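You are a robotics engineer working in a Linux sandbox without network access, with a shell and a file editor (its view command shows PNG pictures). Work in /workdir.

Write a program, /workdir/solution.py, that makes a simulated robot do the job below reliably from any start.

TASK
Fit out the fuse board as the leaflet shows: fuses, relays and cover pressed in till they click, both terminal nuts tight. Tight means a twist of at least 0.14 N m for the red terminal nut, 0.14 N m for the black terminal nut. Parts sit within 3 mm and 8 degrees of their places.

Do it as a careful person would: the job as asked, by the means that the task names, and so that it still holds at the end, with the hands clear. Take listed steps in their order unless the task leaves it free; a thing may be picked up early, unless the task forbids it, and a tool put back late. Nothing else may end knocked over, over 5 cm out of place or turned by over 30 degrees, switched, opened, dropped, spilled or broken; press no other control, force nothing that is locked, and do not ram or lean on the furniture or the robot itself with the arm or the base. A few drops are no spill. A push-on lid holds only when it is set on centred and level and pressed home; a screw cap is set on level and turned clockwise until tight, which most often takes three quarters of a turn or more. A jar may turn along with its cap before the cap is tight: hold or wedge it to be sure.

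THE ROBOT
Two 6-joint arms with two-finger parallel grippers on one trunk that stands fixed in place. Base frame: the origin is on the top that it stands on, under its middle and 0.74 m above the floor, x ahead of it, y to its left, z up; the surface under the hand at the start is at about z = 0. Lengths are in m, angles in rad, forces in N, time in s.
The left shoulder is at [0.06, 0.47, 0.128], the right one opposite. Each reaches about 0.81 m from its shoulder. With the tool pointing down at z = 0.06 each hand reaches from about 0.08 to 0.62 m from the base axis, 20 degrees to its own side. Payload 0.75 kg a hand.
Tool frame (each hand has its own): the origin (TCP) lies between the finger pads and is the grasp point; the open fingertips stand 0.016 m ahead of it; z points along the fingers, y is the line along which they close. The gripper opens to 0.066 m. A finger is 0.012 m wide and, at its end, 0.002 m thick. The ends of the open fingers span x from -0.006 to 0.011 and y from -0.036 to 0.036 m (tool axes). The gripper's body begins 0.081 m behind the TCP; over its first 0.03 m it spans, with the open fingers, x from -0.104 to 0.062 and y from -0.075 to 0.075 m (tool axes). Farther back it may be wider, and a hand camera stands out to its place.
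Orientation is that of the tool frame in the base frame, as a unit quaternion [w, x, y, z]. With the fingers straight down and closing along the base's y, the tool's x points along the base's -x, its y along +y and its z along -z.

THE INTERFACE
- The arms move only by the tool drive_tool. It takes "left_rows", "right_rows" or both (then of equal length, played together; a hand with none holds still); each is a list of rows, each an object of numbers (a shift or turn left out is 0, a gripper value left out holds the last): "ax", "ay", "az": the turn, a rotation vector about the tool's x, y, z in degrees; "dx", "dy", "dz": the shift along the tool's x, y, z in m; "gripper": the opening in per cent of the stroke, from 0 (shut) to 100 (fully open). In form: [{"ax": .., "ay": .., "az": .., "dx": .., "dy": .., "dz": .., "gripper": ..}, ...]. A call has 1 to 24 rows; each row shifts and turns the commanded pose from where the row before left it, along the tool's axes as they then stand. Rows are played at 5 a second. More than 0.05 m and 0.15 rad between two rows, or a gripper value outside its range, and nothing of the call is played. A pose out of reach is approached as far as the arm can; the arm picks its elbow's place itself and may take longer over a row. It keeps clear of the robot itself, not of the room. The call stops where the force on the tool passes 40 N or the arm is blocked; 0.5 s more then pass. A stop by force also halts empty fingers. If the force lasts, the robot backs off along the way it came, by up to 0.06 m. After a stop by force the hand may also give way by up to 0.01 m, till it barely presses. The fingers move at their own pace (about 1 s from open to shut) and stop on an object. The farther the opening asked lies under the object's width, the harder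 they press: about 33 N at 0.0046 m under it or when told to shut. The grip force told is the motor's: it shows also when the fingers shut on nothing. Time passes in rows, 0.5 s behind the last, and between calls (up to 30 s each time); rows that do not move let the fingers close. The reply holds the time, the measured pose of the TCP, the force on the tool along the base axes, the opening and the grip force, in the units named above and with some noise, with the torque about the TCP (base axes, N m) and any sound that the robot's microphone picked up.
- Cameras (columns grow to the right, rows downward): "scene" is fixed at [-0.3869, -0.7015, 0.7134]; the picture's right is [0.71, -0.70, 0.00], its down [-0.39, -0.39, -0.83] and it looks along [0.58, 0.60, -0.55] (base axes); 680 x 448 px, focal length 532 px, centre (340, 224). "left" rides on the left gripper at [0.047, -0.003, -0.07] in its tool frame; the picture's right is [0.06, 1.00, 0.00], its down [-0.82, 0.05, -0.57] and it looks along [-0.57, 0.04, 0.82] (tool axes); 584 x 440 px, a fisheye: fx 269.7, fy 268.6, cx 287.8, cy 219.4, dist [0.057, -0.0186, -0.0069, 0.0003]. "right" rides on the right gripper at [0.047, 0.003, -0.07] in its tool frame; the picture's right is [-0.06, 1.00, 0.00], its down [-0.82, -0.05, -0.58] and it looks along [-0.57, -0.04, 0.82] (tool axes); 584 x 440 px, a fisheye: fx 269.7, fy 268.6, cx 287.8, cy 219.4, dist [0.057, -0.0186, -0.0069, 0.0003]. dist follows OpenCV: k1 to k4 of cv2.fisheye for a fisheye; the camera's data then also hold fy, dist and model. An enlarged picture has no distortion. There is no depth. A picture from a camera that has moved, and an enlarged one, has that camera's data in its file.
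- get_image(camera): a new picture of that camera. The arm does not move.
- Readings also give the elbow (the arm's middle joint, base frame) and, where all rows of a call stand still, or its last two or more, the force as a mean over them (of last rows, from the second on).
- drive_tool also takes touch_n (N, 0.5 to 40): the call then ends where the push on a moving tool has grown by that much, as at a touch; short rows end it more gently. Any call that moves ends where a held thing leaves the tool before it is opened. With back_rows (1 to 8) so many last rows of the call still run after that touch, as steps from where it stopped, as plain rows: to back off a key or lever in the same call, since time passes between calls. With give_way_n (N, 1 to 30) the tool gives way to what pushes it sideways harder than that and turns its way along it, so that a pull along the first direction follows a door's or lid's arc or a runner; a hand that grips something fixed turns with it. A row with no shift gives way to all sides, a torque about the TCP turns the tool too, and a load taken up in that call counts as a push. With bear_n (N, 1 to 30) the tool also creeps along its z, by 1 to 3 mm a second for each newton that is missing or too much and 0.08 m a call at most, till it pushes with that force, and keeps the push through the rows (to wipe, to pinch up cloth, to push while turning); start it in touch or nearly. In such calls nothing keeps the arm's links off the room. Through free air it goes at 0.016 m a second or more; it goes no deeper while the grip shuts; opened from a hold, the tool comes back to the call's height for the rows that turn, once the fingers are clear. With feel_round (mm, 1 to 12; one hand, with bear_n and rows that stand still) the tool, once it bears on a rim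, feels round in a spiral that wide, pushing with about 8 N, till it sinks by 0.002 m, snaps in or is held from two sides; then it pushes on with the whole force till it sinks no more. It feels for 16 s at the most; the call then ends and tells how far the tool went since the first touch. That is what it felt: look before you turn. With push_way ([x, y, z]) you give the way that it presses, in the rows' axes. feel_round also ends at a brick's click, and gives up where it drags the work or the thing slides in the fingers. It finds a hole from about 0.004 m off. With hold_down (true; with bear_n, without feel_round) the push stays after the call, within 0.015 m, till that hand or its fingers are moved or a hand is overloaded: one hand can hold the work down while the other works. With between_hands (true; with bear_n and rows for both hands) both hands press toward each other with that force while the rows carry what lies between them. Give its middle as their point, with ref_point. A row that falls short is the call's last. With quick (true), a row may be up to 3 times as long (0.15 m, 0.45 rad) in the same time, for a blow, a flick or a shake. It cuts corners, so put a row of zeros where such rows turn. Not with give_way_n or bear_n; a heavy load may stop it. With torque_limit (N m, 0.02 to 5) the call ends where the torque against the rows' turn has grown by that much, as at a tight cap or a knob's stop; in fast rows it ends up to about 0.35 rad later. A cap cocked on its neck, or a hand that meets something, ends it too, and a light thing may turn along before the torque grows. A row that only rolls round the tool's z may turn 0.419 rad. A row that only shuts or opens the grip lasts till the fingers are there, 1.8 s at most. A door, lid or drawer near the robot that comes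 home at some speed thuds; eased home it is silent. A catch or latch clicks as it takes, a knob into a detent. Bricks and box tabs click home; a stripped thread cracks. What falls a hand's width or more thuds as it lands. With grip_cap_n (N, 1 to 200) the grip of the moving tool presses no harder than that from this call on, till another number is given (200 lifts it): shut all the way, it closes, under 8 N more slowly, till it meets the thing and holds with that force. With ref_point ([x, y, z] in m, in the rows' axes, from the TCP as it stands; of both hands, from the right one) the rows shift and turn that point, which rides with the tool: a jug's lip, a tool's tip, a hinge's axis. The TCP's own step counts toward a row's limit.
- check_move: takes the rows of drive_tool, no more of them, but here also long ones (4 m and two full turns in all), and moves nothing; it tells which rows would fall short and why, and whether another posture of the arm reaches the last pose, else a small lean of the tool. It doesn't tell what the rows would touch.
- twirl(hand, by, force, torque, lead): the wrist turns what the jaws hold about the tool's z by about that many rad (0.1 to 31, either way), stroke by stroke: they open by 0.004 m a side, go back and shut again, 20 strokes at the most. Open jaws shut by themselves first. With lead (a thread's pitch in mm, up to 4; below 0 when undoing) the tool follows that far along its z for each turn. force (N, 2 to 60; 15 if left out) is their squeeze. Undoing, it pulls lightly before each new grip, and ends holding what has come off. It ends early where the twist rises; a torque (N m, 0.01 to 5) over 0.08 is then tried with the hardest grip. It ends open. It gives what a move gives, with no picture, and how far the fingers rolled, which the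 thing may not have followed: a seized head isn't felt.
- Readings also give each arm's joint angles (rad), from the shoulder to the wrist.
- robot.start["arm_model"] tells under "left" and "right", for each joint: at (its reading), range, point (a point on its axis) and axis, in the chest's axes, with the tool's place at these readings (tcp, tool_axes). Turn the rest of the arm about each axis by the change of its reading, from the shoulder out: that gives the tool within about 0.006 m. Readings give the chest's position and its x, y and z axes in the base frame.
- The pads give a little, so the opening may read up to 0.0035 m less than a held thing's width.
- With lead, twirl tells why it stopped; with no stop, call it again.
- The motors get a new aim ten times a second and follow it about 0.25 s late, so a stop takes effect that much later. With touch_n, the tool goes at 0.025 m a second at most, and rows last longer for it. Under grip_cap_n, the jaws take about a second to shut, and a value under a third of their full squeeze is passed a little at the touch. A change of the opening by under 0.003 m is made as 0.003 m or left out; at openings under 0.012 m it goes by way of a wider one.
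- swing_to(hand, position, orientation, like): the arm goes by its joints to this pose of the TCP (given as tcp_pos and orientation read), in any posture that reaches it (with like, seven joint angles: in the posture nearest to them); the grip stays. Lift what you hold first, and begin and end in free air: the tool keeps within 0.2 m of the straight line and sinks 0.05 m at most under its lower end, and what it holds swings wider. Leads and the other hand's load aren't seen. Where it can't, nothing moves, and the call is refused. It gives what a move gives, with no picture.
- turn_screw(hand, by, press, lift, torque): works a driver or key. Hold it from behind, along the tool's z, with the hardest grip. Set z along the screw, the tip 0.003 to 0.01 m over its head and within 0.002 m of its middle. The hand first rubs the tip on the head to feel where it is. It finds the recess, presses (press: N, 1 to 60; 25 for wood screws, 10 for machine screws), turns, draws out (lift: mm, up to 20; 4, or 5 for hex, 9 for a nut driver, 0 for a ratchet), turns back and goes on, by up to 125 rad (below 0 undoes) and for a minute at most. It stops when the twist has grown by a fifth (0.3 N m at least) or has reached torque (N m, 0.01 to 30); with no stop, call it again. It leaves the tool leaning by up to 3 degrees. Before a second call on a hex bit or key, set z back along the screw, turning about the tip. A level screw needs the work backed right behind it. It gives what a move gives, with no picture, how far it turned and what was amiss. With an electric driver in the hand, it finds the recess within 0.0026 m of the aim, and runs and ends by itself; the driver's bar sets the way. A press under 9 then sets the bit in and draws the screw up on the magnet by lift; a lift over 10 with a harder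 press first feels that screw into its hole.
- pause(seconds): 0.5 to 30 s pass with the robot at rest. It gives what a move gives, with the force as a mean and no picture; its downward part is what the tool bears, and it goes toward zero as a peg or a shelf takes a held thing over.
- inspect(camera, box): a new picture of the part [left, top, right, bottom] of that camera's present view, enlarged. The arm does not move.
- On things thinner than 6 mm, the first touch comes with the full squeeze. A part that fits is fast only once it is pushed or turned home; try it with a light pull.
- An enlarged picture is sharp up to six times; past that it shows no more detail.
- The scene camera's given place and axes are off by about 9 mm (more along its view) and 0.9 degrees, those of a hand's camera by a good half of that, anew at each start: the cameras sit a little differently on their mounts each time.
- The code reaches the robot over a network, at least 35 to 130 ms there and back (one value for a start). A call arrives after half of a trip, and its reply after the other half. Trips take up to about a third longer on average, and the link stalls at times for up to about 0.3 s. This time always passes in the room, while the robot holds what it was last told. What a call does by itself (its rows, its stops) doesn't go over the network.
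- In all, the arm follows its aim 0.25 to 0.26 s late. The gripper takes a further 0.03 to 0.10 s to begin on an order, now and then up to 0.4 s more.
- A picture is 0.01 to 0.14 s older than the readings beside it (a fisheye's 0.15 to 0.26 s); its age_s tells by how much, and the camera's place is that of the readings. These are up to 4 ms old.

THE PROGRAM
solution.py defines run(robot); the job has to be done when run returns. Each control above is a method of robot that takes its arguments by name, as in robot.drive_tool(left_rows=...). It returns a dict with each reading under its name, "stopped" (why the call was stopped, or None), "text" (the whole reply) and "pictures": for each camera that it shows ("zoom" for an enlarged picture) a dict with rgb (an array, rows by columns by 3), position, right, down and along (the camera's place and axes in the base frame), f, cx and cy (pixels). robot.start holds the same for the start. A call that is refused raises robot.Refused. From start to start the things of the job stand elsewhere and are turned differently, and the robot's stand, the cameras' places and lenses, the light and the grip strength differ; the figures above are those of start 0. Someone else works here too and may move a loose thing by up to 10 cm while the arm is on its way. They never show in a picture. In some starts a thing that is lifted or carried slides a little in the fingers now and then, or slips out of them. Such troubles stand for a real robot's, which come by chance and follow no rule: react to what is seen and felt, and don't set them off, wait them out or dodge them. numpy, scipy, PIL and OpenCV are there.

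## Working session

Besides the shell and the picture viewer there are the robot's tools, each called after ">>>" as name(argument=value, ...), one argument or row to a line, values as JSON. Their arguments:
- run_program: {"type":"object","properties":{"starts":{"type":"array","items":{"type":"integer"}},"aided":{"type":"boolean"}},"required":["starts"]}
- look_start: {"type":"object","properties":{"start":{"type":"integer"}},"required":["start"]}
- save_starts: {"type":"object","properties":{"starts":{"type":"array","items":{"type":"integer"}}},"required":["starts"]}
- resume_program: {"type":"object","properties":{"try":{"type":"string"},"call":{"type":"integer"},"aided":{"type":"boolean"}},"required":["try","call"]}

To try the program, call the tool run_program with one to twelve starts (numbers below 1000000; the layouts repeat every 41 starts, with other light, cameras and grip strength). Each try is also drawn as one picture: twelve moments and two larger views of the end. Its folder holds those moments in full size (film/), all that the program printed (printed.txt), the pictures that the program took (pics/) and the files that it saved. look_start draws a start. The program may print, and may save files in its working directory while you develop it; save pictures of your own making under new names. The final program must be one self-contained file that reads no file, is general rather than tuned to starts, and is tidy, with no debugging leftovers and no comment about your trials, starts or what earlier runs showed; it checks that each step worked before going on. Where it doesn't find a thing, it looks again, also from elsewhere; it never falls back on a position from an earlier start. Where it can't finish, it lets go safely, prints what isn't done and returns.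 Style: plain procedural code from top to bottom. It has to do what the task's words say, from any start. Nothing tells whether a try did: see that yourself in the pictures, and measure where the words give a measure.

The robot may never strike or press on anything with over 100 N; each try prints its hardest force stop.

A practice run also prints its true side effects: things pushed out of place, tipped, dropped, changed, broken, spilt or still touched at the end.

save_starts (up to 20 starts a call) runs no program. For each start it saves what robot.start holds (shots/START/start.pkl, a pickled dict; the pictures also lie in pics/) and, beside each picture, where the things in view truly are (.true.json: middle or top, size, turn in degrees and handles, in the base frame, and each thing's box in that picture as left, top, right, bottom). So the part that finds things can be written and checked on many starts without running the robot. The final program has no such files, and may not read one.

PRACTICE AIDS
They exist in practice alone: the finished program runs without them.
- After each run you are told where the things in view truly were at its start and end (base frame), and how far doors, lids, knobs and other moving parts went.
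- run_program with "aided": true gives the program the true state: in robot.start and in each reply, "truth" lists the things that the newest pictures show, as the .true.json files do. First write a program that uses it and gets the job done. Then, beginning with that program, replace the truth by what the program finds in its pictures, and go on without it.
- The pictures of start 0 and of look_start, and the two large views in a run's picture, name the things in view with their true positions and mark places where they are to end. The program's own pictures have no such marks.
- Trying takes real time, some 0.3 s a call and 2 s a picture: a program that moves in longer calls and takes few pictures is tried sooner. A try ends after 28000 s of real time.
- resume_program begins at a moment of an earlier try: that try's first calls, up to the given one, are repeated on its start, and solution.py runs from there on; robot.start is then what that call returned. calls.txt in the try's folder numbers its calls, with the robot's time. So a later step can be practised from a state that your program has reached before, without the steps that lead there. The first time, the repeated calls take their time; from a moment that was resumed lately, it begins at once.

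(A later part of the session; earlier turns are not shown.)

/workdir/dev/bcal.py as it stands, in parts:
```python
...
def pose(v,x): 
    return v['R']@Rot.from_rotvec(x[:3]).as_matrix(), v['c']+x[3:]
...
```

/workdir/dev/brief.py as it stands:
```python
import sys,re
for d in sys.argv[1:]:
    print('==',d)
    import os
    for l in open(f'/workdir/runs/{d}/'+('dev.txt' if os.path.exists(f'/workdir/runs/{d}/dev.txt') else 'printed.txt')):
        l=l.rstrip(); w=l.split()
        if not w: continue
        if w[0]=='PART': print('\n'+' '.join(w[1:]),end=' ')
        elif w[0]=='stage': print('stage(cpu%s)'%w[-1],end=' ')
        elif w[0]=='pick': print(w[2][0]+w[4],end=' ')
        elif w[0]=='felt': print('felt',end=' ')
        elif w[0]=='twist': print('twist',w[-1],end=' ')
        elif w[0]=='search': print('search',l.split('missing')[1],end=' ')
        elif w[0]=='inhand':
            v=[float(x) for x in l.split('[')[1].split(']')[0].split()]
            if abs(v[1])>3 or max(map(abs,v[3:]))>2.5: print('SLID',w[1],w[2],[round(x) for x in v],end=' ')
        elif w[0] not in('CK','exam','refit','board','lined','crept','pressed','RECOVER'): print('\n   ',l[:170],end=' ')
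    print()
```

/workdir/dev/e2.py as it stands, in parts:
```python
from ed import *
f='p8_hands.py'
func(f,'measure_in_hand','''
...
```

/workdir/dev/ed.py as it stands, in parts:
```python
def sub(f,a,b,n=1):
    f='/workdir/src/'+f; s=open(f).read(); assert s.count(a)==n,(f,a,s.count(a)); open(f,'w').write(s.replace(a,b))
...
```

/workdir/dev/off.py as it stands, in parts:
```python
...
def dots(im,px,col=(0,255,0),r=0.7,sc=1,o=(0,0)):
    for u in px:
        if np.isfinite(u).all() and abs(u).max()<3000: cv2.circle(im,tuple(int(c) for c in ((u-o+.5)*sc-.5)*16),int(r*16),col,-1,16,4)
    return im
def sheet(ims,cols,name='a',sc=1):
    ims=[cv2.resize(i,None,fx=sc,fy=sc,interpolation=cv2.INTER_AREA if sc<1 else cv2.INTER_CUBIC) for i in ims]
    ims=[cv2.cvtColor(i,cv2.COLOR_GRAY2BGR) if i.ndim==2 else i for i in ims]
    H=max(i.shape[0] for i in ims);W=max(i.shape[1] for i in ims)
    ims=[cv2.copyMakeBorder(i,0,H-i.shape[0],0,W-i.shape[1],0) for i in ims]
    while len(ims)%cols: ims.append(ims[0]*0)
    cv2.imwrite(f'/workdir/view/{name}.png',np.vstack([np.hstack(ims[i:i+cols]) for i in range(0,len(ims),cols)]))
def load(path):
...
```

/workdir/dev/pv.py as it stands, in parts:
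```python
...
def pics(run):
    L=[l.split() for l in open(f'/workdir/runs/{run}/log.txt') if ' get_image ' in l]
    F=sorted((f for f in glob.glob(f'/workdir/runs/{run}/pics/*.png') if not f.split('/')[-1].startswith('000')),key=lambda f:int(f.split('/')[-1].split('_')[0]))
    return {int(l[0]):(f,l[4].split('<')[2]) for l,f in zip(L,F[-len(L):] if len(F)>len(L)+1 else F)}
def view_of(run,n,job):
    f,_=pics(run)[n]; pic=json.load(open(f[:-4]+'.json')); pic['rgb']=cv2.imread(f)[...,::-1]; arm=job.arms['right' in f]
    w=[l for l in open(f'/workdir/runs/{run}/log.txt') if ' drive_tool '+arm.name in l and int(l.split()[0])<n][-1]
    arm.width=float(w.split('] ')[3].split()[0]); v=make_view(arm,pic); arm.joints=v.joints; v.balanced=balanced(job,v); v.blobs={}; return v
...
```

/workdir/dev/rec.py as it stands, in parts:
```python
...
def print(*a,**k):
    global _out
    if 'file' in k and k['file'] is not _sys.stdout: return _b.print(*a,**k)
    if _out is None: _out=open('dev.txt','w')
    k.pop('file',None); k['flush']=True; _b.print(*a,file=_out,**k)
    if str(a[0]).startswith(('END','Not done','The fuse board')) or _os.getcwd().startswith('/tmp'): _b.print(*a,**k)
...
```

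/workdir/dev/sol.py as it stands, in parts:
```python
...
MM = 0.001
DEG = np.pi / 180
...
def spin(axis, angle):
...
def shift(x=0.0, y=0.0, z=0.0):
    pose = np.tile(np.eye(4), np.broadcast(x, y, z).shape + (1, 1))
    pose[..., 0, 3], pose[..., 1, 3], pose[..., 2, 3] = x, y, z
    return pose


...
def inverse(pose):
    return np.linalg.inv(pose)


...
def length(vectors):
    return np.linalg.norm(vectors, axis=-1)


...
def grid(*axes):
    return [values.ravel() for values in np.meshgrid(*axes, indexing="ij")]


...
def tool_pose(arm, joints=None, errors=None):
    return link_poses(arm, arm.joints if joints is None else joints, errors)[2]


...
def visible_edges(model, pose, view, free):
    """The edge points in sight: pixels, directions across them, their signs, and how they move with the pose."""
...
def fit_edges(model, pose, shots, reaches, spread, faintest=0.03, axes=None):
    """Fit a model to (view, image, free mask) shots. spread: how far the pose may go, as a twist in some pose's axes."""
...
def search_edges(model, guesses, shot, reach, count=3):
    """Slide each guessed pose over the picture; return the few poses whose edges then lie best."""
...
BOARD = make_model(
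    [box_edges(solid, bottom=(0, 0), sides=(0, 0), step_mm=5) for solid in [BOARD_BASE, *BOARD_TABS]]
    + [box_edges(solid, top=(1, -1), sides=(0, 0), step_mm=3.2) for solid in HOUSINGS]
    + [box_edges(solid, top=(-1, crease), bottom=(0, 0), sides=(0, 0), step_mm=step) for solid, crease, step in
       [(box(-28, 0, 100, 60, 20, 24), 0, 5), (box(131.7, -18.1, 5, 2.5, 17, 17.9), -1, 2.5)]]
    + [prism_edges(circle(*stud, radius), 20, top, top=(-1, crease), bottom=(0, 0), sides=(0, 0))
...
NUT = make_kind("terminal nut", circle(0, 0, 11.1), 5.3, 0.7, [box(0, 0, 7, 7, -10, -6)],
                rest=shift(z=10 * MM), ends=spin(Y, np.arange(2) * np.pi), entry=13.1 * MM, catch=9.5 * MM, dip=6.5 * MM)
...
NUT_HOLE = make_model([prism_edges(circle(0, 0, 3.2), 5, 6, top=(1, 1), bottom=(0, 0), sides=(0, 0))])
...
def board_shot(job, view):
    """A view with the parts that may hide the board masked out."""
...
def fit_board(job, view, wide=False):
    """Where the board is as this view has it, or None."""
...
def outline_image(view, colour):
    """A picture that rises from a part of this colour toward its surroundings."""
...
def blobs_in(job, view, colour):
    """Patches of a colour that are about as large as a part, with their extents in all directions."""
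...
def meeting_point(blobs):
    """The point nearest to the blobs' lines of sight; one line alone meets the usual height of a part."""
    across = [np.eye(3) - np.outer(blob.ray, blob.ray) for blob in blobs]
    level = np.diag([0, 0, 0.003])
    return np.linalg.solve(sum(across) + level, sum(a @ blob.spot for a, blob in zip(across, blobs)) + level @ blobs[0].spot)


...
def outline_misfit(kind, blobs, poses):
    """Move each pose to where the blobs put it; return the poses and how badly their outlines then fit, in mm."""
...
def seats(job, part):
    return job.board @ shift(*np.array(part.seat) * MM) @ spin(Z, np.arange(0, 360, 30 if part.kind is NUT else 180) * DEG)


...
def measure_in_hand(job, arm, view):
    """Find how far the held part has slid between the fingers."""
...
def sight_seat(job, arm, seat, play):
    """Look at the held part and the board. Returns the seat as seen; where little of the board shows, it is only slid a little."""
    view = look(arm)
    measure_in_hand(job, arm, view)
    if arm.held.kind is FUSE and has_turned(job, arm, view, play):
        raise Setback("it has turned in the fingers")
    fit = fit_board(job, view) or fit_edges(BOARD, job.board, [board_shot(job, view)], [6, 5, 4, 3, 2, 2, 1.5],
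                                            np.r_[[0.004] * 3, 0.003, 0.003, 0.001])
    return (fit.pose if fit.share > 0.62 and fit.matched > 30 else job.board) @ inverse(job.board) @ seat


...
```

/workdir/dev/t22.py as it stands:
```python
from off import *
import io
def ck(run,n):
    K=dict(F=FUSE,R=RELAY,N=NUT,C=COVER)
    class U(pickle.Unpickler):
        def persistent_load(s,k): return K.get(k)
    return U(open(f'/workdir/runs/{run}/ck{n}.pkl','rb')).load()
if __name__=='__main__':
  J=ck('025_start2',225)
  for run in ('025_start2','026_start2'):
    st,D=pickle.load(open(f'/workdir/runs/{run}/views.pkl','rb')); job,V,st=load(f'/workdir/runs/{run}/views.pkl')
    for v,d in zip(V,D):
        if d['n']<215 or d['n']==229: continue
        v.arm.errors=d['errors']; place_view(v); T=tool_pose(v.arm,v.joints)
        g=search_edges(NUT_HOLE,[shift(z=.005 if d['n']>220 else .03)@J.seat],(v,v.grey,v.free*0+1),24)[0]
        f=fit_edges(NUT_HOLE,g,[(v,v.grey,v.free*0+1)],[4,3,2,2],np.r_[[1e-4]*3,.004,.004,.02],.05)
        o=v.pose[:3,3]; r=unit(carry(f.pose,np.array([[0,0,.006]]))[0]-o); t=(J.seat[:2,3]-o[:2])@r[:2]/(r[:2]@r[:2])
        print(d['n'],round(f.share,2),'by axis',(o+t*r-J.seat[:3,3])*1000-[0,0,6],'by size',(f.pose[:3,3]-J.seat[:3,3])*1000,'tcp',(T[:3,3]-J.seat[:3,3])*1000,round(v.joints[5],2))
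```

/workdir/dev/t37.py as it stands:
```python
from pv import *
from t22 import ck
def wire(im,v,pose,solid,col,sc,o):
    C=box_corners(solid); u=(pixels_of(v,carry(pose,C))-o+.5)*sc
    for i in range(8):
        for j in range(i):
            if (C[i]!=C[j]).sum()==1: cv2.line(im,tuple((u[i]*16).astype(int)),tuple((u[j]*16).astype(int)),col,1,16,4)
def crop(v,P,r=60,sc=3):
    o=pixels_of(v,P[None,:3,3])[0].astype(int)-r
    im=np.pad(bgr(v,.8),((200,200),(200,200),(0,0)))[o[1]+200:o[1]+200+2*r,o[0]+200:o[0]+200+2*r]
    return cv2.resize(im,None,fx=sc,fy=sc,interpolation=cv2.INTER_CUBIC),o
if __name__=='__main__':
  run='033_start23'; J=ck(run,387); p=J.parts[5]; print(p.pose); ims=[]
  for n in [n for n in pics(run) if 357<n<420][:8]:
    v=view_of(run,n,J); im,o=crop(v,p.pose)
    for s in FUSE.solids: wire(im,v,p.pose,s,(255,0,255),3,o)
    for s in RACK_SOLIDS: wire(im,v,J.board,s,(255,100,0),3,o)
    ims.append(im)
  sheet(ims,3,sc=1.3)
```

```bash
cd /workdir/dev; cat > t81.py <<'E'
from t37 import *
import sol,re
def old(J,v): return fit_board(J,v) or fit_edges(BOARD, J.board, [board_shot(J, v)], [6, 5, 4, 3, 2, 2, 1.5],np.r_[[0.004] * 3, 0.003, 0.003, 0.001])
def new(J,v):
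    f=fit_board(J,v)
    if f: return f
    shot=board_shot(J,v)
    return max((fit_edges(BOARD, g, [shot], [4, 3, 2, 2, 1.5],np.r_[[0.004] * 3, 0.003, 0.003, 0.001]) for g in J.board@shift(*grid([-.002,0,.002],[-.002,0,.002]))),key=lambda f:f.matched)
for run in sys.argv[1:]:
    st,D=pickle.load(open(f'/workdir/runs/{run}/views.pkl','rb'))
    txt=open(f'/workdir/runs/{run}/dev.txt').read(); P=[(int(a),int(b)) for a,b in re.findall(r'PART (\d+) .* (\d+)@',txt)]
    for d in D:
        if d['tag']!='look' and d['tag']!='sight_seat': continue
        n=d['n']
        if n not in pics(run) or 'sight_seat' not in pics(run)[n][1]: continue
        i,c=[p for p in P if p[1]<n][-1]; J=ck(run,c); arm=J.arms[d['arm']=='right']
        if d['held'] is None: continue
        if np.abs(arm.errors-d['errors']).max()>0:
            c2=[p for p in P if p[1]>n]
            if c2: J2=ck(run,c2[0][1]); J.board=J2.board
        arm.errors=d['errors']; arm.held=J.parts[i]; arm.held.pose=shift(1,1,1); arm.in_hand=d['in_hand']
        v=view_of(run,n,J); seat=seats(J,J.parts[i])[0]
        if fit_board(J,v): print(run[-3:],i,n,'full'); continue
        o=[(round(x.share,2),x.matched,((x.pose@inverse(J.board)@seat-seat)[:3,3])*1000) for x in (old(J,v),new(J,v))]
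        print(run[-3:],i,n,*o[0],*o[1],'DIFF' if length(o[0][2]-o[1][2])>.7 else '',flush=True)
E
R=($(ls ../runs | grep ^052)); python3 t81.py ${R[@]:0:6} > /tmp/a.txt 2>&1 & python3 t81.py ${R[@]:6:6} > /tmp/b.txt 2>&1; wait; cat /tmp/a.txt /tmp/b.txt > /tmp/c.txt; grep -c full /tmp/c.txt; grep -vc full /tmp/c.txt; grep -B1 -A1 DIFF /tmp/c.txt; grep -v full /tmp/c.txt | awk '{print $2}' | sort -n | uniq -c; tail -3 /tmp/c.txt
```

```text
325
80
180 11 761 0.83 115 [-0.98 -0.7  -0.49] 0.83 115 [-0.97 -0.71 -0.5 ] 
180 11 763 0.73 85 [-0.94  0.96  0.01] 0.83 101 [-1.01 -0.96 -0.04] DIFF
180 11 823 0.85 121 [-0.56 -1.47  0.26] 0.85 121 [-0.56 -1.46  0.25] 
      2 9
     24 10
     24 11
     30 12
181 11 719 0.82 94 [-0.03  0.79  0.1 ] 0.83 95 [-0.02  0.78  0.1 ] 
181 12 810 0.4 86 [ 2.05  1.03 -0.39] 0.41 87 [ 2.06  1.04 -0.4 ] 
181 12 812 0.35 74 [ 0.52 -0.11 -0.18] 0.35 74 [ 0.5  -0.09 -0.19] 
```

```bash
cd /workdir/dev; cat > e1.py <<'E'
from ed import *
sub('p8_hands.py','''    fit = fit_board(job, view) or fit_edges(BOARD, job.board, [board_shot(job, view)], [6, 5, 4, 3, 2, 2, 1.5],
                                            np.r_[[0.004] * 3, 0.003, 0.003, 0.001])
''','''    shot, slides = board_shot(job, view), shift(*grid(*[np.array([-2, 0, 2]) * MM] * 2))
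    fit = fit_board(job, view) or max((fit_edges(BOARD, guess, [shot], [4, 3, 2, 2, 1.5], np.r_[[0.004] * 3, 0.003, 0.003, 0.001])
                                       for guess in job.board @ slides), key=lambda fit: fit.matched)
''')
E
python3 e1.py; python3 build.py lib; cat > t82.py <<'E'
from t37 import *
import sol,re
for run in sys.argv[1:]:
    txt=open(f'/workdir/runs/{run}/dev.txt').read(); L=txt.split('\n'); P=pics(run); log={int(l.split()[0]):l for l in open(f'/workdir/runs/{run}/log.txt')}
    for l in L:
        m=re.match(r'PART (\d+) .* (\d+)@',l)
        if m: i,c=int(m[1]),int(m[2])
        m=re.match(r'  exam (\d+)@\d+ (.*)',l)
        if m and i in(10,11) and m[2]!='None':
            ns=[n for n in P if c<n<=int(m[1]) and 'examine' in log[n]][-2:]; J=ck(run,c); col=J.parts[i].colour
            p=np.array([float(x) for x in re.findall(r'-?\d+\.\d*',m[2])[:3]])/1000
            V=[view_of(run,n,J) for n in ns]; B=[b for v in V for b in blobs_in(J,v,col) if length(np.cross(b.ray,p-b.spot))<.014]
            if len(B)<2: print(run,i,'few'); continue
            mid=shift(*meeting_point(B)); pu,mu=outline_misfit(NUT,B,mid[None]); pl,ml=outline_misfit(NUT,B,mid@spin(Z,np.arange(0,180,4)*DEG)@spin(Y,90*DEG))
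            H=[]
            for v in V:
                u=pu[0].copy(); u[2,3]=.01; sh=(v,v.grey,v.free)
                H.append(max(fit_edges(NUT_HOLE,s,[sh],[3,2,2],np.r_[[1e-4]*3,.002,.002,.0003],.05).share for s in [u,*search_edges(NUT_HOLE,[u],sh,4)]))
            print(run,i,ns,'up %.2f z %.1f  lying %.2f z %.1f'%(mu[0],pu[0,2,3]*1000,ml.min(),pl[ml.argmin(),2,3]*1000),np.round(H,2),m[2].split('zaxis')[1][3:40],flush=True)
E
R=($(ls ../runs | grep "^052\|^041\|^042")); python3 t82.py ${R[@]:0:16} > /tmp/a.txt 2>&1 & python3 t82.py ${R[@]:16:16} > /tmp/b.txt 2>&1; wait; cat /tmp/a.txt /tmp/b.txt
```

```text
041_start38 10 [576, 580] up 0.93 z 8.1  lying 1.37 z 7.8 [1.   0.67] array([0., 0., 1.]), 'sure', 0.2, 'fl
041_start38 10 [604, 606] up 0.46 z 4.1  lying 1.22 z 3.7 [1.  0.7] array([0., 0., 1.]), 'sure', 0.2, 'fl
041_start38 10 [814, 816] up 0.65 z 3.2  lying 1.13 z 2.8 [0.83 0.95] array([0., 0., 1.]), 'sure', 0.15, 'f
041_start38 10 [1036, 1038] up 0.38 z 4.2  lying 0.89 z 3.8 [0.83 1.  ] array([0., 0., 1.]), 'sure', 0.2, 'fl
041_start38 10 [1246, 1248] up 0.39 z 4.3  lying 0.90 z 3.9 [1. 1.] array([0., 0., 1.]), 'sure', 0.2, 'fl
041_start38 11 [1459, 1463] up 0.44 z 9.0  lying 1.09 z 8.8 [0.95 0.81] array([0., 0., 1.]), 'sure', 0.2, 'fl
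041_start38 11 [1579, 1583] up 0.45 z 3.3  lying 0.90 z 2.8 [1. 1.] array([0., 0., 1.]), 'sure', 0.2, 'fl
041_start38 11 [1692, 1696] up 0.31 z 5.2  lying 0.83 z 2.9 [1. 1.] array([0., 0., 1.]), 'sure', 0.2, 'fl
041_start38 11 [1929, 1933] up 0.35 z 3.9  lying 0.84 z 3.6 [0.85 1.  ] array([0., 0., 1.]), 'sure', 0.2, 'fl
041_start38 11 [2174, 2178] up 0.37 z 3.9  lying 0.84 z 3.6 [1. 1.] array([0., 0., 1.]), 'sure', 0.2, 'fl
041_start38 11 [2284, 2286] up 0.39 z 4.6  lying 0.88 z 4.3 [0.92 1.  ] array([0., 0., 1.]), 'sure', 0.2, 'fl
041_start39 10 few
041_start39 10 [725, 727] up 0.95 z 6.4  lying 1.41 z 5.9 [0.43 0.62] array([0., 0., 1.]), 'sure', 0.2, 'fl
041_start39 11 [974, 976] up 0.25 z 8.3  lying 0.77 z 7.9 [0.75 0.43] array([0., 0., 1.]), 'sure', 0.2, 'fl
041_start39 11 [985, 989] up 0.19 z 9.2  lying 0.69 z 8.8 [0.62 0.52] array([0., 0., 1.]), 'sure', 0.2, 'fl
041_start39 11 [1268, 1270] up 0.95 z 30.1  lying 1.35 z 30.4 [0.   0.48] array([ 0.19, -0.5 ,  0.84]), 'sure',
041_start42 10 [367, 369] up 0.48 z 6.4  lying 0.94 z 5.9 [0.57 0.77] array([0., 0., 1.]), 'sure', 0.2, 'fl
041_start42 10 [388, 390] up 1.00 z 6.5  lying 1.59 z 6.4 [0.43 0.45] array([0., 0., 1.]), 'sure', 0.2, 'fl
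041_start42 11 [497, 499] up 0.31 z 9.4  lying 0.73 z 9.0 [0.92 0.67] array([0., 0., 1.]), 'sure', 0.2, 'fl
041_start42 11 [557, 559] up 1.10 z 30.7  lying 1.51 z 30.8 [0.77 0.5 ] array([-0.27, -0.29,  0.92]), 'sure',
041_start42 11 [583, 585] up 1.15 z 24.7  lying 1.92 z 24.2 [0.21 0.39] array([0.06, 0.06, 1.  ]), 'sure', 0.
041_start42 11 [689, 691] up 1.10 z 30.2  lying 1.61 z 29.9 [1.  0.6] array([ 0.17, -0.05,  0.98]), 'sure',
041_start42 11 [781, 783] up 1.08 z 9.2  lying 0.64 z 8.7 [0.48 0.08] array([0., 0., 1.]), 'sure', 0.2, 'fl
041_start44 10 [706, 708] up 0.88 z 6.4  lying 1.56 z 5.8 [0.35 0.53] array([0., 0., 1.]), 'sure', 0.2, 'fl
041_start44 10 [731, 733] up 0.26 z 5.7  lying 0.69 z 5.4 [0.95 0.95] array([0., 0., 1.]), 'sure', 0.2, 'fl
041_start44 10 [898, 900] up 0.40 z 5.0  lying 0.83 z 4.6 [0.71 0.58] array([0., 0., 1.]), 'sure', 0.2, 'fl
041_start44 10 [1059, 1062] up 0.35 z 4.2  lying 0.76 z 3.7 [0.71 0.92] array([0., 0., 1.]), 'sure', 0.2, 'fl
041_start44 10 [1229, 1232] up 0.39 z 3.8  lying 0.79 z 3.3 [0.68 0.92] array([0., 0., 1.]), 'sure', 0.2, 'fl
041_start44 10 [1249, 1251] up 0.25 z 5.5  lying 1.07 z 5.0 [1. 1.] array([0., 0., 1.]), 'sure', 0.2, 'fl
041_start44 11 [1408, 1410] up 0.19 z 9.4  lying 0.84 z 9.1 [0.55 0.48] array([0., 0., 1.]), 'sure', 0.2, 'fl
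041_start44 11 [1434, 1436] up 0.22 z 6.8  lying 0.71 z 6.3 [1.   0.85] array([0., 0., 1.]), 'sure', 0.2, 'fl
041_start44 11 [1592, 1594] up 0.21 z 5.6  lying 1.07 z 5.0 [0.95 1.  ] array([0., 0., 1.]), 'sure', 0.2, 'fl
041_start44 11 [1763, 1765] up 0.17 z 5.5  lying 0.72 z 5.1 [1. 1.] array([0., 0., 1.]), 'sure', 0.2, 'fl
041_start44 11 [1925, 1927] up 0.19 z 5.3  lying 0.74 z 4.9 [0.92 1.  ] array([0., 0., 1.]), 'sure', 0.2, 'fl
041_start45 10 [525, 529] up 0.53 z 8.5  lying 1.35 z 8.7 [0.4 0.4] array([0., 0., 1.]), 'sure', 0.2, 'fl
041_start45 10 [554, 557] up 0.92 z 6.7  lying 1.52 z 6.1 [0.3 0.5] array([0., 0., 1.]), 'sure', 0.2, 'fl
041_start45 11 [777, 779] up 0.25 z 8.6  lying 1.13 z 8.0 [0.4 0.4] array([0., 0., 1.]), 'sure', 0.2, 'fl
041_start45 11 [799, 801] up 0.23 z 6.6  lying 0.73 z 6.3 [0.77 0.52] array([0., 0., 1.]), 'sure', 0.2, 'fl
041_start45 11 [1007, 1009] up 0.28 z 4.8  lying 0.79 z 4.4 [0.62 0.62] array([0., 0., 1.]), 'sure', 0.2, 'fl
041_start45 11 [1228, 1232] up 0.30 z 4.1  lying 0.76 z 3.8 [0.92 0.71] array([0., 0., 1.]), 'sure', 0.2, 'fl
041_start45 11 [1453, 1457] up 0.30 z 4.2  lying 0.77 z 3.8 [1.   0.52] array([0., 0., 1.]), 'sure', 0.2, 'fl
041_start45 11 [1549, 1552] up 0.22 z 3.7  lying 0.78 z 3.3 [0.69 0.8 ] array([0., 0., 1.]), 'sure', 0.2, 'fl
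041_start49 10 [627, 631] up 0.96 z 7.8  lying 1.49 z 7.7 [0.43 0.35] array([0., 0., 1.]), 'sure', 0.2, 'fl
041_start49 10 [658, 662] up 1.04 z 7.0  lying 1.53 z 6.5 [0.43 0.92] array([0., 0., 1.]), 'sure', 0.2, 'fl
041_start49 11 [918, 920] up 0.23 z 9.9  lying 0.76 z 9.4 [0.92 0.5 ] array([0., 0., 1.]), 'sure', 0.2, 'fl
041_start49 11 [942, 944] up 0.16 z 5.9  lying 1.04 z 5.3 [0.95 1.  ] array([0., 0., 1.]), 'sure', 0.2, 'fl
041_start49 11 [1087, 1089] up 0.25 z 5.3  lying 0.70 z 5.0 [1.   0.86] array([0., 0., 1.]), 'sure', 0.2, 'fl
041_start49 11 [1232, 1234] up 0.17 z 5.0  lying 0.75 z 4.7 [0.92 1.  ] array([0., 0., 1.]), 'sure', 0.2, 'fl
041_start49 11 [1376, 1378] up 0.17 z 5.4  lying 1.05 z 4.9 [1. 1.] array([0., 0., 1.]), 'sure', 0.2, 'fl
041_start51 10 [654, 656] up 0.54 z 5.7  lying 1.12 z 5.5 [0.86 0.45] array([0., 0., 1.]), 'sure', 0.2, 'fl
041_start51 10 [678, 680] up 0.99 z 5.9  lying 1.39 z 5.3 [0.4  0.65] array([0., 0., 1.]), 'sure', 0.2, 'fl
041_start51 11 [789, 791] up 0.35 z 7.0  lying 0.84 z 6.6 [0.77 0.52] array([0., 0., 1.]), 'sure', 0.2, 'fl
041_start51 11 [811, 813] up 0.35 z 7.1  lying 1.07 z 6.5 [0.4 0.6] array([0., 0., 1.]), 'sure', 0.2, 'fl
041_start54 10 [359, 361] up 1.07 z 7.3  lying 1.51 z 7.0 [0.83 0.48] array([0., 0., 1.]), 'sure', 0.2, 'fl
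041_start54 11 [461, 463] up 0.22 z 10.7  lying 0.77 z 10.3 [0.71 0.85] array([0., 0., 1.]), 'sure', 0.2, 'fl
041_start54 11 [486, 488] up 0.35 z 9.1  lying 0.87 z 8.6 [0.5  0.92] array([0., 0., 1.]), 'sure', 0.2, 'fl
042_start105 10 [853, 858] up 0.84 z 7.9  lying 1.49 z 6.1 [0.5  0.47] array([0., 0., 1.]), 'sure', 0.2, 'fl
042_start105 10 [972, 974] up 0.36 z 8.7  lying 0.84 z 8.4 [1.   0.65] array([0., 0., 1.]), 'sure', 0.2, 'fl
042_start105 11 [1065, 1067] up 0.23 z 10.1  lying 1.13 z 9.6 [0.5 0.7] array([0., 0., 1.]), 'sure', 0.2, 'fl
042_start118 10 [562, 566] up 0.55 z 9.5  lying 1.36 z 9.0 [0.45 0.45] array([0., 0., 1.]), 'sure', 0.2, 'fl
042_start118 10 [701, 704] up 0.81 z 8.8  lying 1.34 z 8.3 [0.83 0.45] array([0., 0., 1.]), 'sure', 0.2, 'fl
042_start118 11 [795, 799] up 0.22 z 9.8  lying 0.69 z 9.5 [0.77 0.52] array([0., 0., 1.]), 'sure', 0.2, 'fl
042_start121 10 [530, 532] up 0.97 z 9.0  lying 1.52 z 8.9 [0.5 0.5] array([0., 0., 1.]), 'sure', 0.2, 'fl
042_start121 10 [583, 585] up 0.94 z 7.9  lying 1.39 z 7.5 [1.   0.48] array([0., 0., 1.]), 'sure', 0.2, 'fl
042_start121 11 [871, 873] up 0.28 z 9.3  lying 0.78 z 8.8 [1.   0.65] array([0., 0., 1.]), 'sure', 0.2, 'fl
042_start82 10 [597, 599] up 0.28 z 8.9  lying 0.88 z 8.6 [0.53 0.52] array([0., 0., 1.]), 'sure', 0.2, 'fl
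042_start82 11 [684, 686] up 0.20 z 9.8  lying 0.76 z 9.3 [0.75 0.43] array([0., 0., 1.]), 'sure', 0.2, 'fl
042_start84 10 [696, 698] up 0.87 z 7.2  lying 1.56 z 6.4 [0.45 0.75] array([0., 0., 1.]), 'sure', 0.2, 'fl
042_start84 11 [780, 782] up 0.22 z 10.2  lying 0.78 z 9.7 [0.83 0.55] array([0., 0., 1.]), 'sure', 0.2, 'fl
042_start88 10 [659, 661] up 0.91 z 8.2  lying 1.44 z 7.7 [0.48 1.  ] array([0., 0., 1.]), 'sure', 0.2, 'fl
042_start88 10 [724, 726] up 1.09 z 6.5  lying 1.54 z 6.1 [0.45 1.  ] array([0., 0., 1.]), 'sure', 0.2, 'fl
042_start88 11 [815, 818] up 0.23 z 10.7  lying 0.79 z 10.3 [1.   0.55] array([0., 0., 1.]), 'sure', 0.2, 'fl
042_start89 10 [731, 733] up 1.00 z 8.1  lying 1.45 z 7.7 [1.   0.38] array([0., 0., 1.]), 'sure', 0.2, 'fl
042_start89 11 [817, 819] up 0.39 z 7.2  lying 0.88 z 6.8 [0.83 0.62] array([0., 0., 1.]), 'sure', 0.2, 'fl
042_start94 10 [582, 584] up 0.19 z 11.5  lying 1.07 z 11.1 [0.4  0.58] array([0., 0., 1.]), 'sure', 0.2, 'fl
042_start94 11 [676, 678] up 0.35 z 5.7  lying 0.89 z 5.3 [0.77 0.4 ] array([0., 0., 1.]), 'sure', 0.2, 'fl
042_start96 10 [662, 664] up 0.54 z 9.1  lying 0.97 z 8.6 [0.86 1.  ] array([0., 0., 1.]), 'sure', 0.2, 'fl
042_start96 11 [758, 760] up 0.35 z 8.1  lying 1.18 z 7.6 [0.5 0.7] array([0., 0., 1.]), 'sure', 0.2, 'fl
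052_start165 10 [666, 668] up 0.30 z 8.0  lying 0.79 z 7.6 [0.67 0.69] array([0., 0., 1.]), 'sure', 0.2, 'fl
052_start165 11 [758, 760] up 0.31 z 8.7  lying 0.82 z 8.2 [1.   0.48] array([0., 0., 1.]), 'sure', 0.2, 'fl
052_start167 10 [652, 654] up 1.08 z 6.5  lying 1.66 z 5.9 [0.45 0.55] array([0., 0., 1.]), 'sure', 0.2, 'fl
052_start167 11 [747, 750] up 0.22 z 10.0  lying 0.76 z 9.4 [1. 1.] array([0., 0., 1.]), 'sure', 0.2, 'fl
052_start168 10 [672, 676] up 0.48 z 10.2  lying 1.30 z 9.8 [0.5  0.45] array([0., 0., 1.]), 'sure', 0.2, 'fl
052_start168 11 [759, 761] up 0.30 z 7.6  lying 0.96 z 7.2 [0.8  0.48] array([0., 0., 1.]), 'sure', 0.2, 'fl
052_start169 10 [536, 540] up 0.54 z 10.0  lying 1.01 z 9.6 [1.   0.45] array([0., 0., 1.]), 'sure', 0.2, 'fl
052_start169 11 [630, 632] up 0.33 z 9.8  lying 0.88 z 9.4 [0.92 0.5 ] array([0., 0., 1.]), 'sure', 0.2, 'fl
052_start172 10 [684, 688] up 0.59 z 9.0  lying 1.17 z 8.8 [0.45 0.5 ] array([0., 0., 1.]), 'sure', 0.2, 'fl
052_start172 11 [774, 776] up 0.24 z 10.0  lying 0.78 z 9.6 [0.92 0.65] array([0., 0., 1.]), 'sure', 0.2, 'fl
052_start173 10 [587, 591] up 1.14 z 9.3  lying 1.71 z 9.2 [0.55 0.5 ] array([0., 0., 1.]), 'sure', 0.2, 'fl
052_start173 11 [676, 678] up 0.40 z 8.5  lying 0.91 z 8.1 [1.   0.57] array([0., 0., 1.]), 'sure', 0.2, 'fl
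052_start174 10 [655, 658] up 0.46 z 9.5  lying 0.93 z 9.2 [0.92 0.62] array([0., 0., 1.]), 'sure', 0.2, 'fl
052_start174 11 [741, 743] up 0.30 z 9.1  lying 0.84 z 8.7 [0.92 0.67] array([0., 0., 1.]), 'sure', 0.2, 'fl
052_start175 10 [623, 627] up 0.85 z 7.3  lying 1.49 z 6.8 [0.47 0.4 ] array([0., 0., 1.]), 'sure', 0.2, 'fl
052_start175 11 [721, 723] up 0.28 z 9.2  lying 1.17 z 8.7 [0.45 0.4 ] array([0., 0., 1.]), 'sure', 0.2, 'fl
052_start177 10 [603, 606] up 0.36 z 9.1  lying 0.83 z 8.7 [0.86 0.92] array([0., 0., 1.]), 'sure', 0.2, 'fl
052_start177 11 [686, 688] up 0.47 z 7.8  lying 1.31 z 7.2 [1.   0.63] array([0., 0., 1.]), 'sure', 0.2, 'fl
052_start179 10 [567, 569] up 0.57 z 8.8  lying 1.20 z 8.5 [0.48 0.45] array([0., 0., 1.]), 'sure', 0.2, 'fl
052_start179 11 [656, 658] up 0.33 z 7.6  lying 0.85 z 7.1 [0.92 0.43] array([0., 0., 1.]), 'sure', 0.2, 'fl
052_start180 10 [653, 656] up 0.34 z 8.9  lying 1.17 z 8.4 [0.45 0.45] array([0., 0., 1.]), 'sure', 0.2, 'fl
052_start180 11 [749, 751] up 0.25 z 8.9  lying 0.73 z 8.5 [0.69 0.52] array([0., 0., 1.]), 'sure', 0.2, 'fl
052_start180 11 [796, 798] up 0.76 z 12.5  lying 0.46 z 11.7 [0.05 0.25] array([0., 0., 1.]), 'sure', 0.21, 'f
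052_start180 11 [860, 864] up 1.17 z 13.7  lying 0.61 z 13.3 [0.33 0.  ] array([-0.51,  0.86,  0.05]), 'sure',
052_start180 11 [905, 907] up 0.22 z 9.9  lying 1.13 z 9.7 [0.92 0.47] array([0., 0., 1.]), 'sure', 0.2, 'fl
052_start181 10 [616, 620] up 0.21 z 11.2  lying 0.85 z 10.9 [0.45 0.62] array([0., 0., 1.]), 'sure', 0.21, 'f
052_start181 11 [702, 704] up 0.23 z 9.6  lying 0.78 z 9.1 [0.83 0.38] array([0., 0., 1.]), 'sure', 0.2, 'fl
```

```bash
cd /workdir/dev; cat t69.py; for s in 38 44; do python3 brief.py 041_start$s | cut -c1-200 | tail -32; done
```

```text
"""crops of the last two views of each exam after a drop, with the believed pose"""
from t60 import *
def cases(runs,kinds):
  for run in runs:
    st,D=pickle.load(open(f'/workdir/runs/{run}/views.pkl','rb')); D={d['n']:d for d in D}
    L=[l.split() for l in open(f'/workdir/runs/{run}/dev.txt')]; drop=None
    drops=[int(w[1].split('@')[0]) for w in L if w and w[0]=='DROP']; done=set()
    for c,i,n,pos in exams(run):
        d=[x for x in drops if x<c][-1:] 
        if i not in kinds or not d or c-d[0]>6 or i in done: continue
        done.add(i); J=ck(run,c); ns=[m for m in D if c<m<=n and D[m]['tag']=='glance'][-3:]
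        for m in ns: J.arms[D[m]['arm']=='right'].errors=D[m]['errors']
        yield run,n,J,J.parts[i],pos,[view_of(run,m,J) for m in ns]
RUNS=['041_start%d'%s for s in (38,39,42,44,45,49,51,54)]
if __name__=='__main__':
  ims=[]
  for run,n,J,p,pos,V in cases(RUNS,[int(a) for a in sys.argv[1:]]):
    B=[b for v in V for b in blobs_in(J,v,p.colour) if length(np.cross(b.ray,pos-b.spot))<.02]; G=group_blobs(B)
    r=identify(J,p.colour,G[0]) if G else None
    print(run,n,p.colour,pos*1000,r and (meeting_point(G[0])[2]*1000,r.pose[2,:4]*[1,1,1,1000],round(r.misfit,2),round(r.sureness,3)))
    for v in V[-2:]:
        im,o=crop(v,shift(*pos),44,3)
        for s in r.kind.solids[1:] if r else (): wire(im,v,r.pose,s,(255,0,255),3,o)
        cv2.putText(im,f'{run[-2:]} {n}',(3,16),0,.55,(0,255,255),2); ims.append(im)
  sheet(ims,6)
    RESULT the cream relay True 
9 black relay 477@683 l3.1 
    DROP 497@722 [361.4  -37.49 149.04] 
    Setback with the black relay: the held thing left the tool. 
9 black relay 501@727 search  [] search  [] stage(cpu9) r1.9 felt 
    RESULT the black relay True 
10 black terminal nut 572@881 r2.1 SLID 592@910 1.0 [0, 0, 0, -3, 0, 0] 
    DROP 594@912 [ 266.11 -162.82   75.93] 
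    Setback with the black terminal nut: the held thing left the tool. 
10 black terminal nut 598@918 search  [] stage(cpu8) r2.1 
    Setback with the black terminal nut: it does not get tight. 
10 black terminal nut 812@1337 stage(cpu8) r2.1 felt felt 
    Setback with the black terminal nut: it does not get tight. 
10 black terminal nut 1034@1776 stage(cpu7) r2.0 felt 
    Setback with the black terminal nut: it does not get tight. 
10 black terminal nut 1244@2202 stage(cpu8) r2.1 
    Setback with the black terminal nut: it does not get tight. SLID 1451@2614 0.65 [-2, 1, 0, -2, -3, -2] 
    RESULT the black terminal nut False 
11 red terminal nut 1455@2620 stage(cpu17) r2.5 
    DROP 1567@2686 [ 149.   -318.66   47.21] 
    Setback with the red terminal nut: the held thing left the tool. 
11 red terminal nut 1571@2691 search  [] stage(cpu11) r2.3 
    Setback with the red terminal nut: it is not where it was. 
11 red terminal nut 1684@2739 stage(cpu7) r3.2 
    Setback with the red terminal nut: it does not get tight. 
11 red terminal nut 1925@3156 stage(cpu7) r3.2 felt felt 
    Setback with the red terminal nut: it does not get tight. SLID 2166@3595 0.95 [-2, -2, 0, 2, -3, -2] 
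11 red terminal nut 2170@3601 stage(cpu8) r2.4 r2.3 
    Setback with the red terminal nut: it does not get tight. SLID 2425@4039 0.95 [-2, -2, 0, 1, -3, -2] 
    RESULT the red terminal nut False 
    Not done: ['the black terminal nut', 'the red terminal nut'] 
    END t 4045.1 calls 2429 pics 192 {'thud': 1, 'pop': 0, 'crack': 0, 'left the tool': 0, 'snap': 4} setbacks 15 MB 259 cpu 358 
    RESULT the cream relay True 
9 black relay 619@572 l2.4 
    DROP 639@603 [470.57 371.14  92.18] 
    Setback with the black relay: the held thing left the tool. 
9 black relay 643@608 search  [] stage(cpu6) l1.6 l3.9 felt 
    RESULT the black relay True 
10 black terminal nut 704@708 l2.5 
    DROP 720@736 [308.15   5.65 140.88] 
    Setback with the black terminal nut: the held thing left the tool. 
10 black terminal nut 724@741 search  [] stage(cpu37) r2.2 SLID 745@809 0.95 [0, -2, 0, 3, 0, -1] felt 
    Setback with the black terminal nut: it does not get tight. 
10 black terminal nut 895@1204 stage(cpu36) r3.7 
    Setback with the black terminal nut: it does not get tight. 
10 black terminal nut 1056@1644 stage(cpu29) r3.0 
    Setback with the black terminal nut: it does not get tight. 
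10 black terminal nut 1226@2094 stage(cpu27) r2.4 r2.3 felt 
    Setback with the black terminal nut: it does not get tight. 
    RESULT the black terminal nut False 
11 red terminal nut 1406@2577 r2.7 
    DROP 1422@2601 [423.49 -39.03  85.35] 
    Setback with the red terminal nut: the held thing left the tool. 
11 red terminal nut 1426@2606 search  [] stage(cpu10) r2.8 felt 
    Setback with the red terminal nut: it does not get tight. 
11 red terminal nut 1590@3039 stage(cpu10) r2.8 felt 
    Setback with the red terminal nut: it does not get tight. 
11 red terminal nut 1761@3466 stage(cpu11) r2.7 felt 
    Setback with the red terminal nut: it does not get tight. 
11 red terminal nut 1923@3891 stage(cpu16) r2.8 felt 
    Setback with the red terminal nut: it does not get tight. 
    RESULT the red terminal nut False 
    Not done: ['the black terminal nut', 'the red terminal nut'] 
    END t 4333.6 calls 2096 pics 167 {'thud': 2, 'pop': 0, 'crack': 0, 'left the tool': 0, 'snap': 4} setbacks 14 MB 349 cpu 410 
```

```bash
cd /workdir/dev; cat > t83.py <<'E'
from t37 import *
import sol,re
ims=[]
for run in sys.argv[1:]:
    st,D=pickle.load(open(f'/workdir/runs/{run}/views.pkl','rb')); P=pics(run)
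    txt=open(f'/workdir/runs/{run}/dev.txt').read(); C=[(int(a),int(b)) for a,b in re.findall(r'PART (\d+) .* (\d+)@',txt)]; drops=[int(x) for x in re.findall(r'DROP (\d+)@',txt)]
    for d in D:
        n=d['n']
        if not d['held'] or d['held'][1]!='terminal nut' or n not in P or P[n][1]!='pick_up': continue
        i,c=[p for p in C if p[1]<n][-1]; J=ck(run,c); arm=J.arms[d['arm']=='right']; arm.errors=d['errors']; arm.held=J.parts[i]; arm.in_hand=d['in_hand']
        v=view_of(run,n,J)
        try: f=measure_in_hand(J,arm,v)
        except Setback: continue
        pose=tool_pose(arm,v.joints)@arm.in_hand; shot=(v,outline_image(v,arm.held.colour),v.free)
        F=[fit_edges(NUT.model,pose@shift(z=z),[shot],[3,2,1.5],np.r_[[1e-4]*3,.0002,.0002,.001],.05) for z in (0,-.004)]
        print(run,n,arm.held.colour,arm.held.last_place is not None,f and round(f.share,2),[(x.matched,round(x.share,2),round((inverse(pose)@x.pose)[2,3]*1000,1)) for x in F],flush=True)
        im=cv2.resize(bgr(v,.5)[120:260,220:360],None,fx=2,fy=2,interpolation=cv2.INTER_CUBIC); dots(im,visible_edges(NUT.model,pose,v,v.free).pixels,sc=2,o=(220,120)); cv2.putText(im,f'{run[-2:]} {n}',(3,16),0,.55,(0,255,255),2); ims.append(im)
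sheet(ims[:42],7)
E
python3 t83.py 041_start{38,44,45,49} 052_start{165,167,168,169,173,180}
```

```text
041_start38 592 black False 1.0 [(10, 0.5, np.float64(0.3)), (4, 0.15, np.float64(-4.0))]
041_start38 680 black True 0.85 [(6, 0.3, np.float64(-1.3)), (8, 0.38, np.float64(-3.6))]
041_start38 894 black True 0.85 [(10, 0.5, np.float64(-1.8)), (14, 0.7, np.float64(-3.7))]
041_start38 1112 black True 1.0 [(12, 0.6, np.float64(-2.2)), (15, 0.68, np.float64(-3.8))]
041_start38 1323 black True 0.9 [(10, 0.45, np.float64(-2.2)), (18, 0.75, np.float64(-3.6))]
041_start38 1565 red False None [(18, 0.64, np.float64(0.9)), (17, 0.53, np.float64(-3.6))]
041_start38 1789 red True 0.9 [(12, 0.57, np.float64(-2.4)), (19, 0.83, np.float64(-3.4))]
041_start38 2024 red True 1.0 [(5, 0.26, np.float64(-1.3)), (11, 0.52, np.float64(-3.7))]
041_start38 2276 red True 0.6 [(3, 0.17, np.float64(-0.3)), (2, 0.1, np.float64(-4.1))]
041_start38 2296 red True 0.95 [(2, 0.1, np.float64(-1.2)), (10, 0.43, np.float64(-3.8))]
041_start44 719 black False 0.85 [(18, 0.9, np.float64(0.2)), (3, 0.12, np.float64(-3.7))]
041_start44 743 black True None [(2, 0.1, np.float64(0.7)), (1, 0.04, np.float64(-4.5))]
041_start44 910 black True None [(12, 0.46, np.float64(-0.1)), (12, 0.41, np.float64(-2.1))]
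041_start44 1078 black True None [(2, 0.1, np.float64(-0.5)), (17, 0.74, np.float64(-4.3))]
041_start44 1241 black True 1.0 [(2, 0.1, np.float64(-0.7)), (11, 0.5, np.float64(-2.9))]
041_start44 1260 black True None [(0, 0.0, np.float64(-0.3)), (17, 0.74, np.float64(-4.6))]
041_start44 1421 red False 1.0 [(21, 0.91, np.float64(-0.4)), (8, 0.32, np.float64(-2.1))]
041_start44 1444 red True 0.8 [(11, 0.5, np.float64(-1.9)), (19, 0.76, np.float64(-4.0))]
041_start44 1604 red True 0.95 [(9, 0.41, np.float64(-1.8)), (12, 0.5, np.float64(-3.7))]
041_start44 1776 red True 0.65 [(10, 0.45, np.float64(-1.6)), (13, 0.57, np.float64(-3.2))]
041_start44 1938 red True 0.9 [(8, 0.4, np.float64(-2.3)), (6, 0.29, np.float64(-3.4))]
041_start45 540 black False None [(10, 0.5, np.float64(0.0)), (3, 0.12, np.float64(-4.1))]
041_start45 703 black True None [(13, 0.65, np.float64(0.8)), (2, 0.09, np.float64(-4.0))]
041_start45 788 red False None [(7, 0.35, np.float64(0.9)), (0, 0.0, np.float64(-4.0))]
041_start45 874 red True 0.8 [(23, 0.88, np.float64(-2.6)), (23, 0.85, np.float64(-3.1))]
041_start45 1091 red True 0.7 [(4, 0.17, np.float64(-1.8)), (12, 0.48, np.float64(-3.3))]
041_start45 1319 red True 0.75 [(8, 0.33, np.float64(-1.5)), (13, 0.5, np.float64(-3.7))]
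041_start45 1541 red True None [(0, 0.0, np.float64(0.0)), (0, 0.0, np.float64(-4.0))]
041_start45 1563 red True 0.75 [(4, 0.2, np.float64(-1.5)), (10, 0.43, np.float64(-3.7))]
041_start49 644 black False 1.0 [(15, 0.75, np.float64(-0.2)), (4, 0.17, np.float64(-3.5))]
041_start49 843 black True 0.6 [(19, 0.86, np.float64(-0.2)), (4, 0.15, np.float64(-3.9))]
041_start49 930 red False 0.85 [(11, 0.52, np.float64(-0.1)), (1, 0.04, np.float64(-3.7))]
041_start49 952 red True 0.85 [(2, 0.11, np.float64(-1.0)), (16, 0.76, np.float64(-3.6))]
041_start49 1099 red True 0.9 [(13, 0.52, np.float64(-2.2)), (22, 0.76, np.float64(-3.8))]
041_start49 1244 red True 1.0 [(11, 0.5, np.float64(-2.6)), (20, 0.8, np.float64(-3.8))]
041_start49 1386 red True 1.0 [(8, 0.32, np.float64(-2.2)), (18, 0.67, np.float64(-3.6))]
052_start165 677 black False 1.0 [(15, 0.75, np.float64(-0.1)), (3, 0.14, np.float64(-4.0))]
052_start165 770 red False 1.0 [(17, 0.94, np.float64(-0.2)), (2, 0.1, np.float64(-2.7))]
052_start167 662 black False 0.76 [(15, 0.68, np.float64(-0.2)), (2, 0.08, np.float64(-3.5))]
052_start167 762 red False 1.0 [(16, 0.73, np.float64(-0.6)), (3, 0.12, np.float64(-2.8))]
052_start168 686 black False 1.0 [(11, 0.52, np.float64(0.2)), (3, 0.12, np.float64(-3.7))]
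052_start168 770 red False 1.0 [(10, 0.5, np.float64(0.4)), (1, 0.04, np.float64(-3.7))]
052_start169 553 black False 1.0 [(11, 0.55, np.float64(0.0)), (5, 0.25, np.float64(-2.4))]
052_start169 641 red False 1.0 [(13, 0.68, np.float64(-0.1)), (5, 0.25, np.float64(-1.9))]
052_start173 601 black False 1.0 [(10, 0.48, np.float64(-0.1)), (3, 0.13, np.float64(-2.4))]
052_start173 688 red False 1.0 [(6, 0.3, np.float64(-0.1)), (3, 0.13, np.float64(-2.6))]
052_start180 665 black False 0.8 [(8, 0.4, np.float64(-0.6)), (4, 0.2, np.float64(-2.0))]
052_start180 759 red False 1.0 [(15, 0.75, np.float64(-0.2)), (1, 0.05, np.float64(-3.0))]
052_start180 821 red True None [(1, 0.06, np.float64(0.6)), (0, 0.0, np.float64(-4.0))]
052_start180 896 red True None [(14, 0.54, np.float64(-1.5)), (14, 0.48, np.float64(-3.5))]
052_start180 917 red True 1.0 [(15, 0.75, np.float64(-0.7)), (0, 0.0, np.float64(-3.5))]
```

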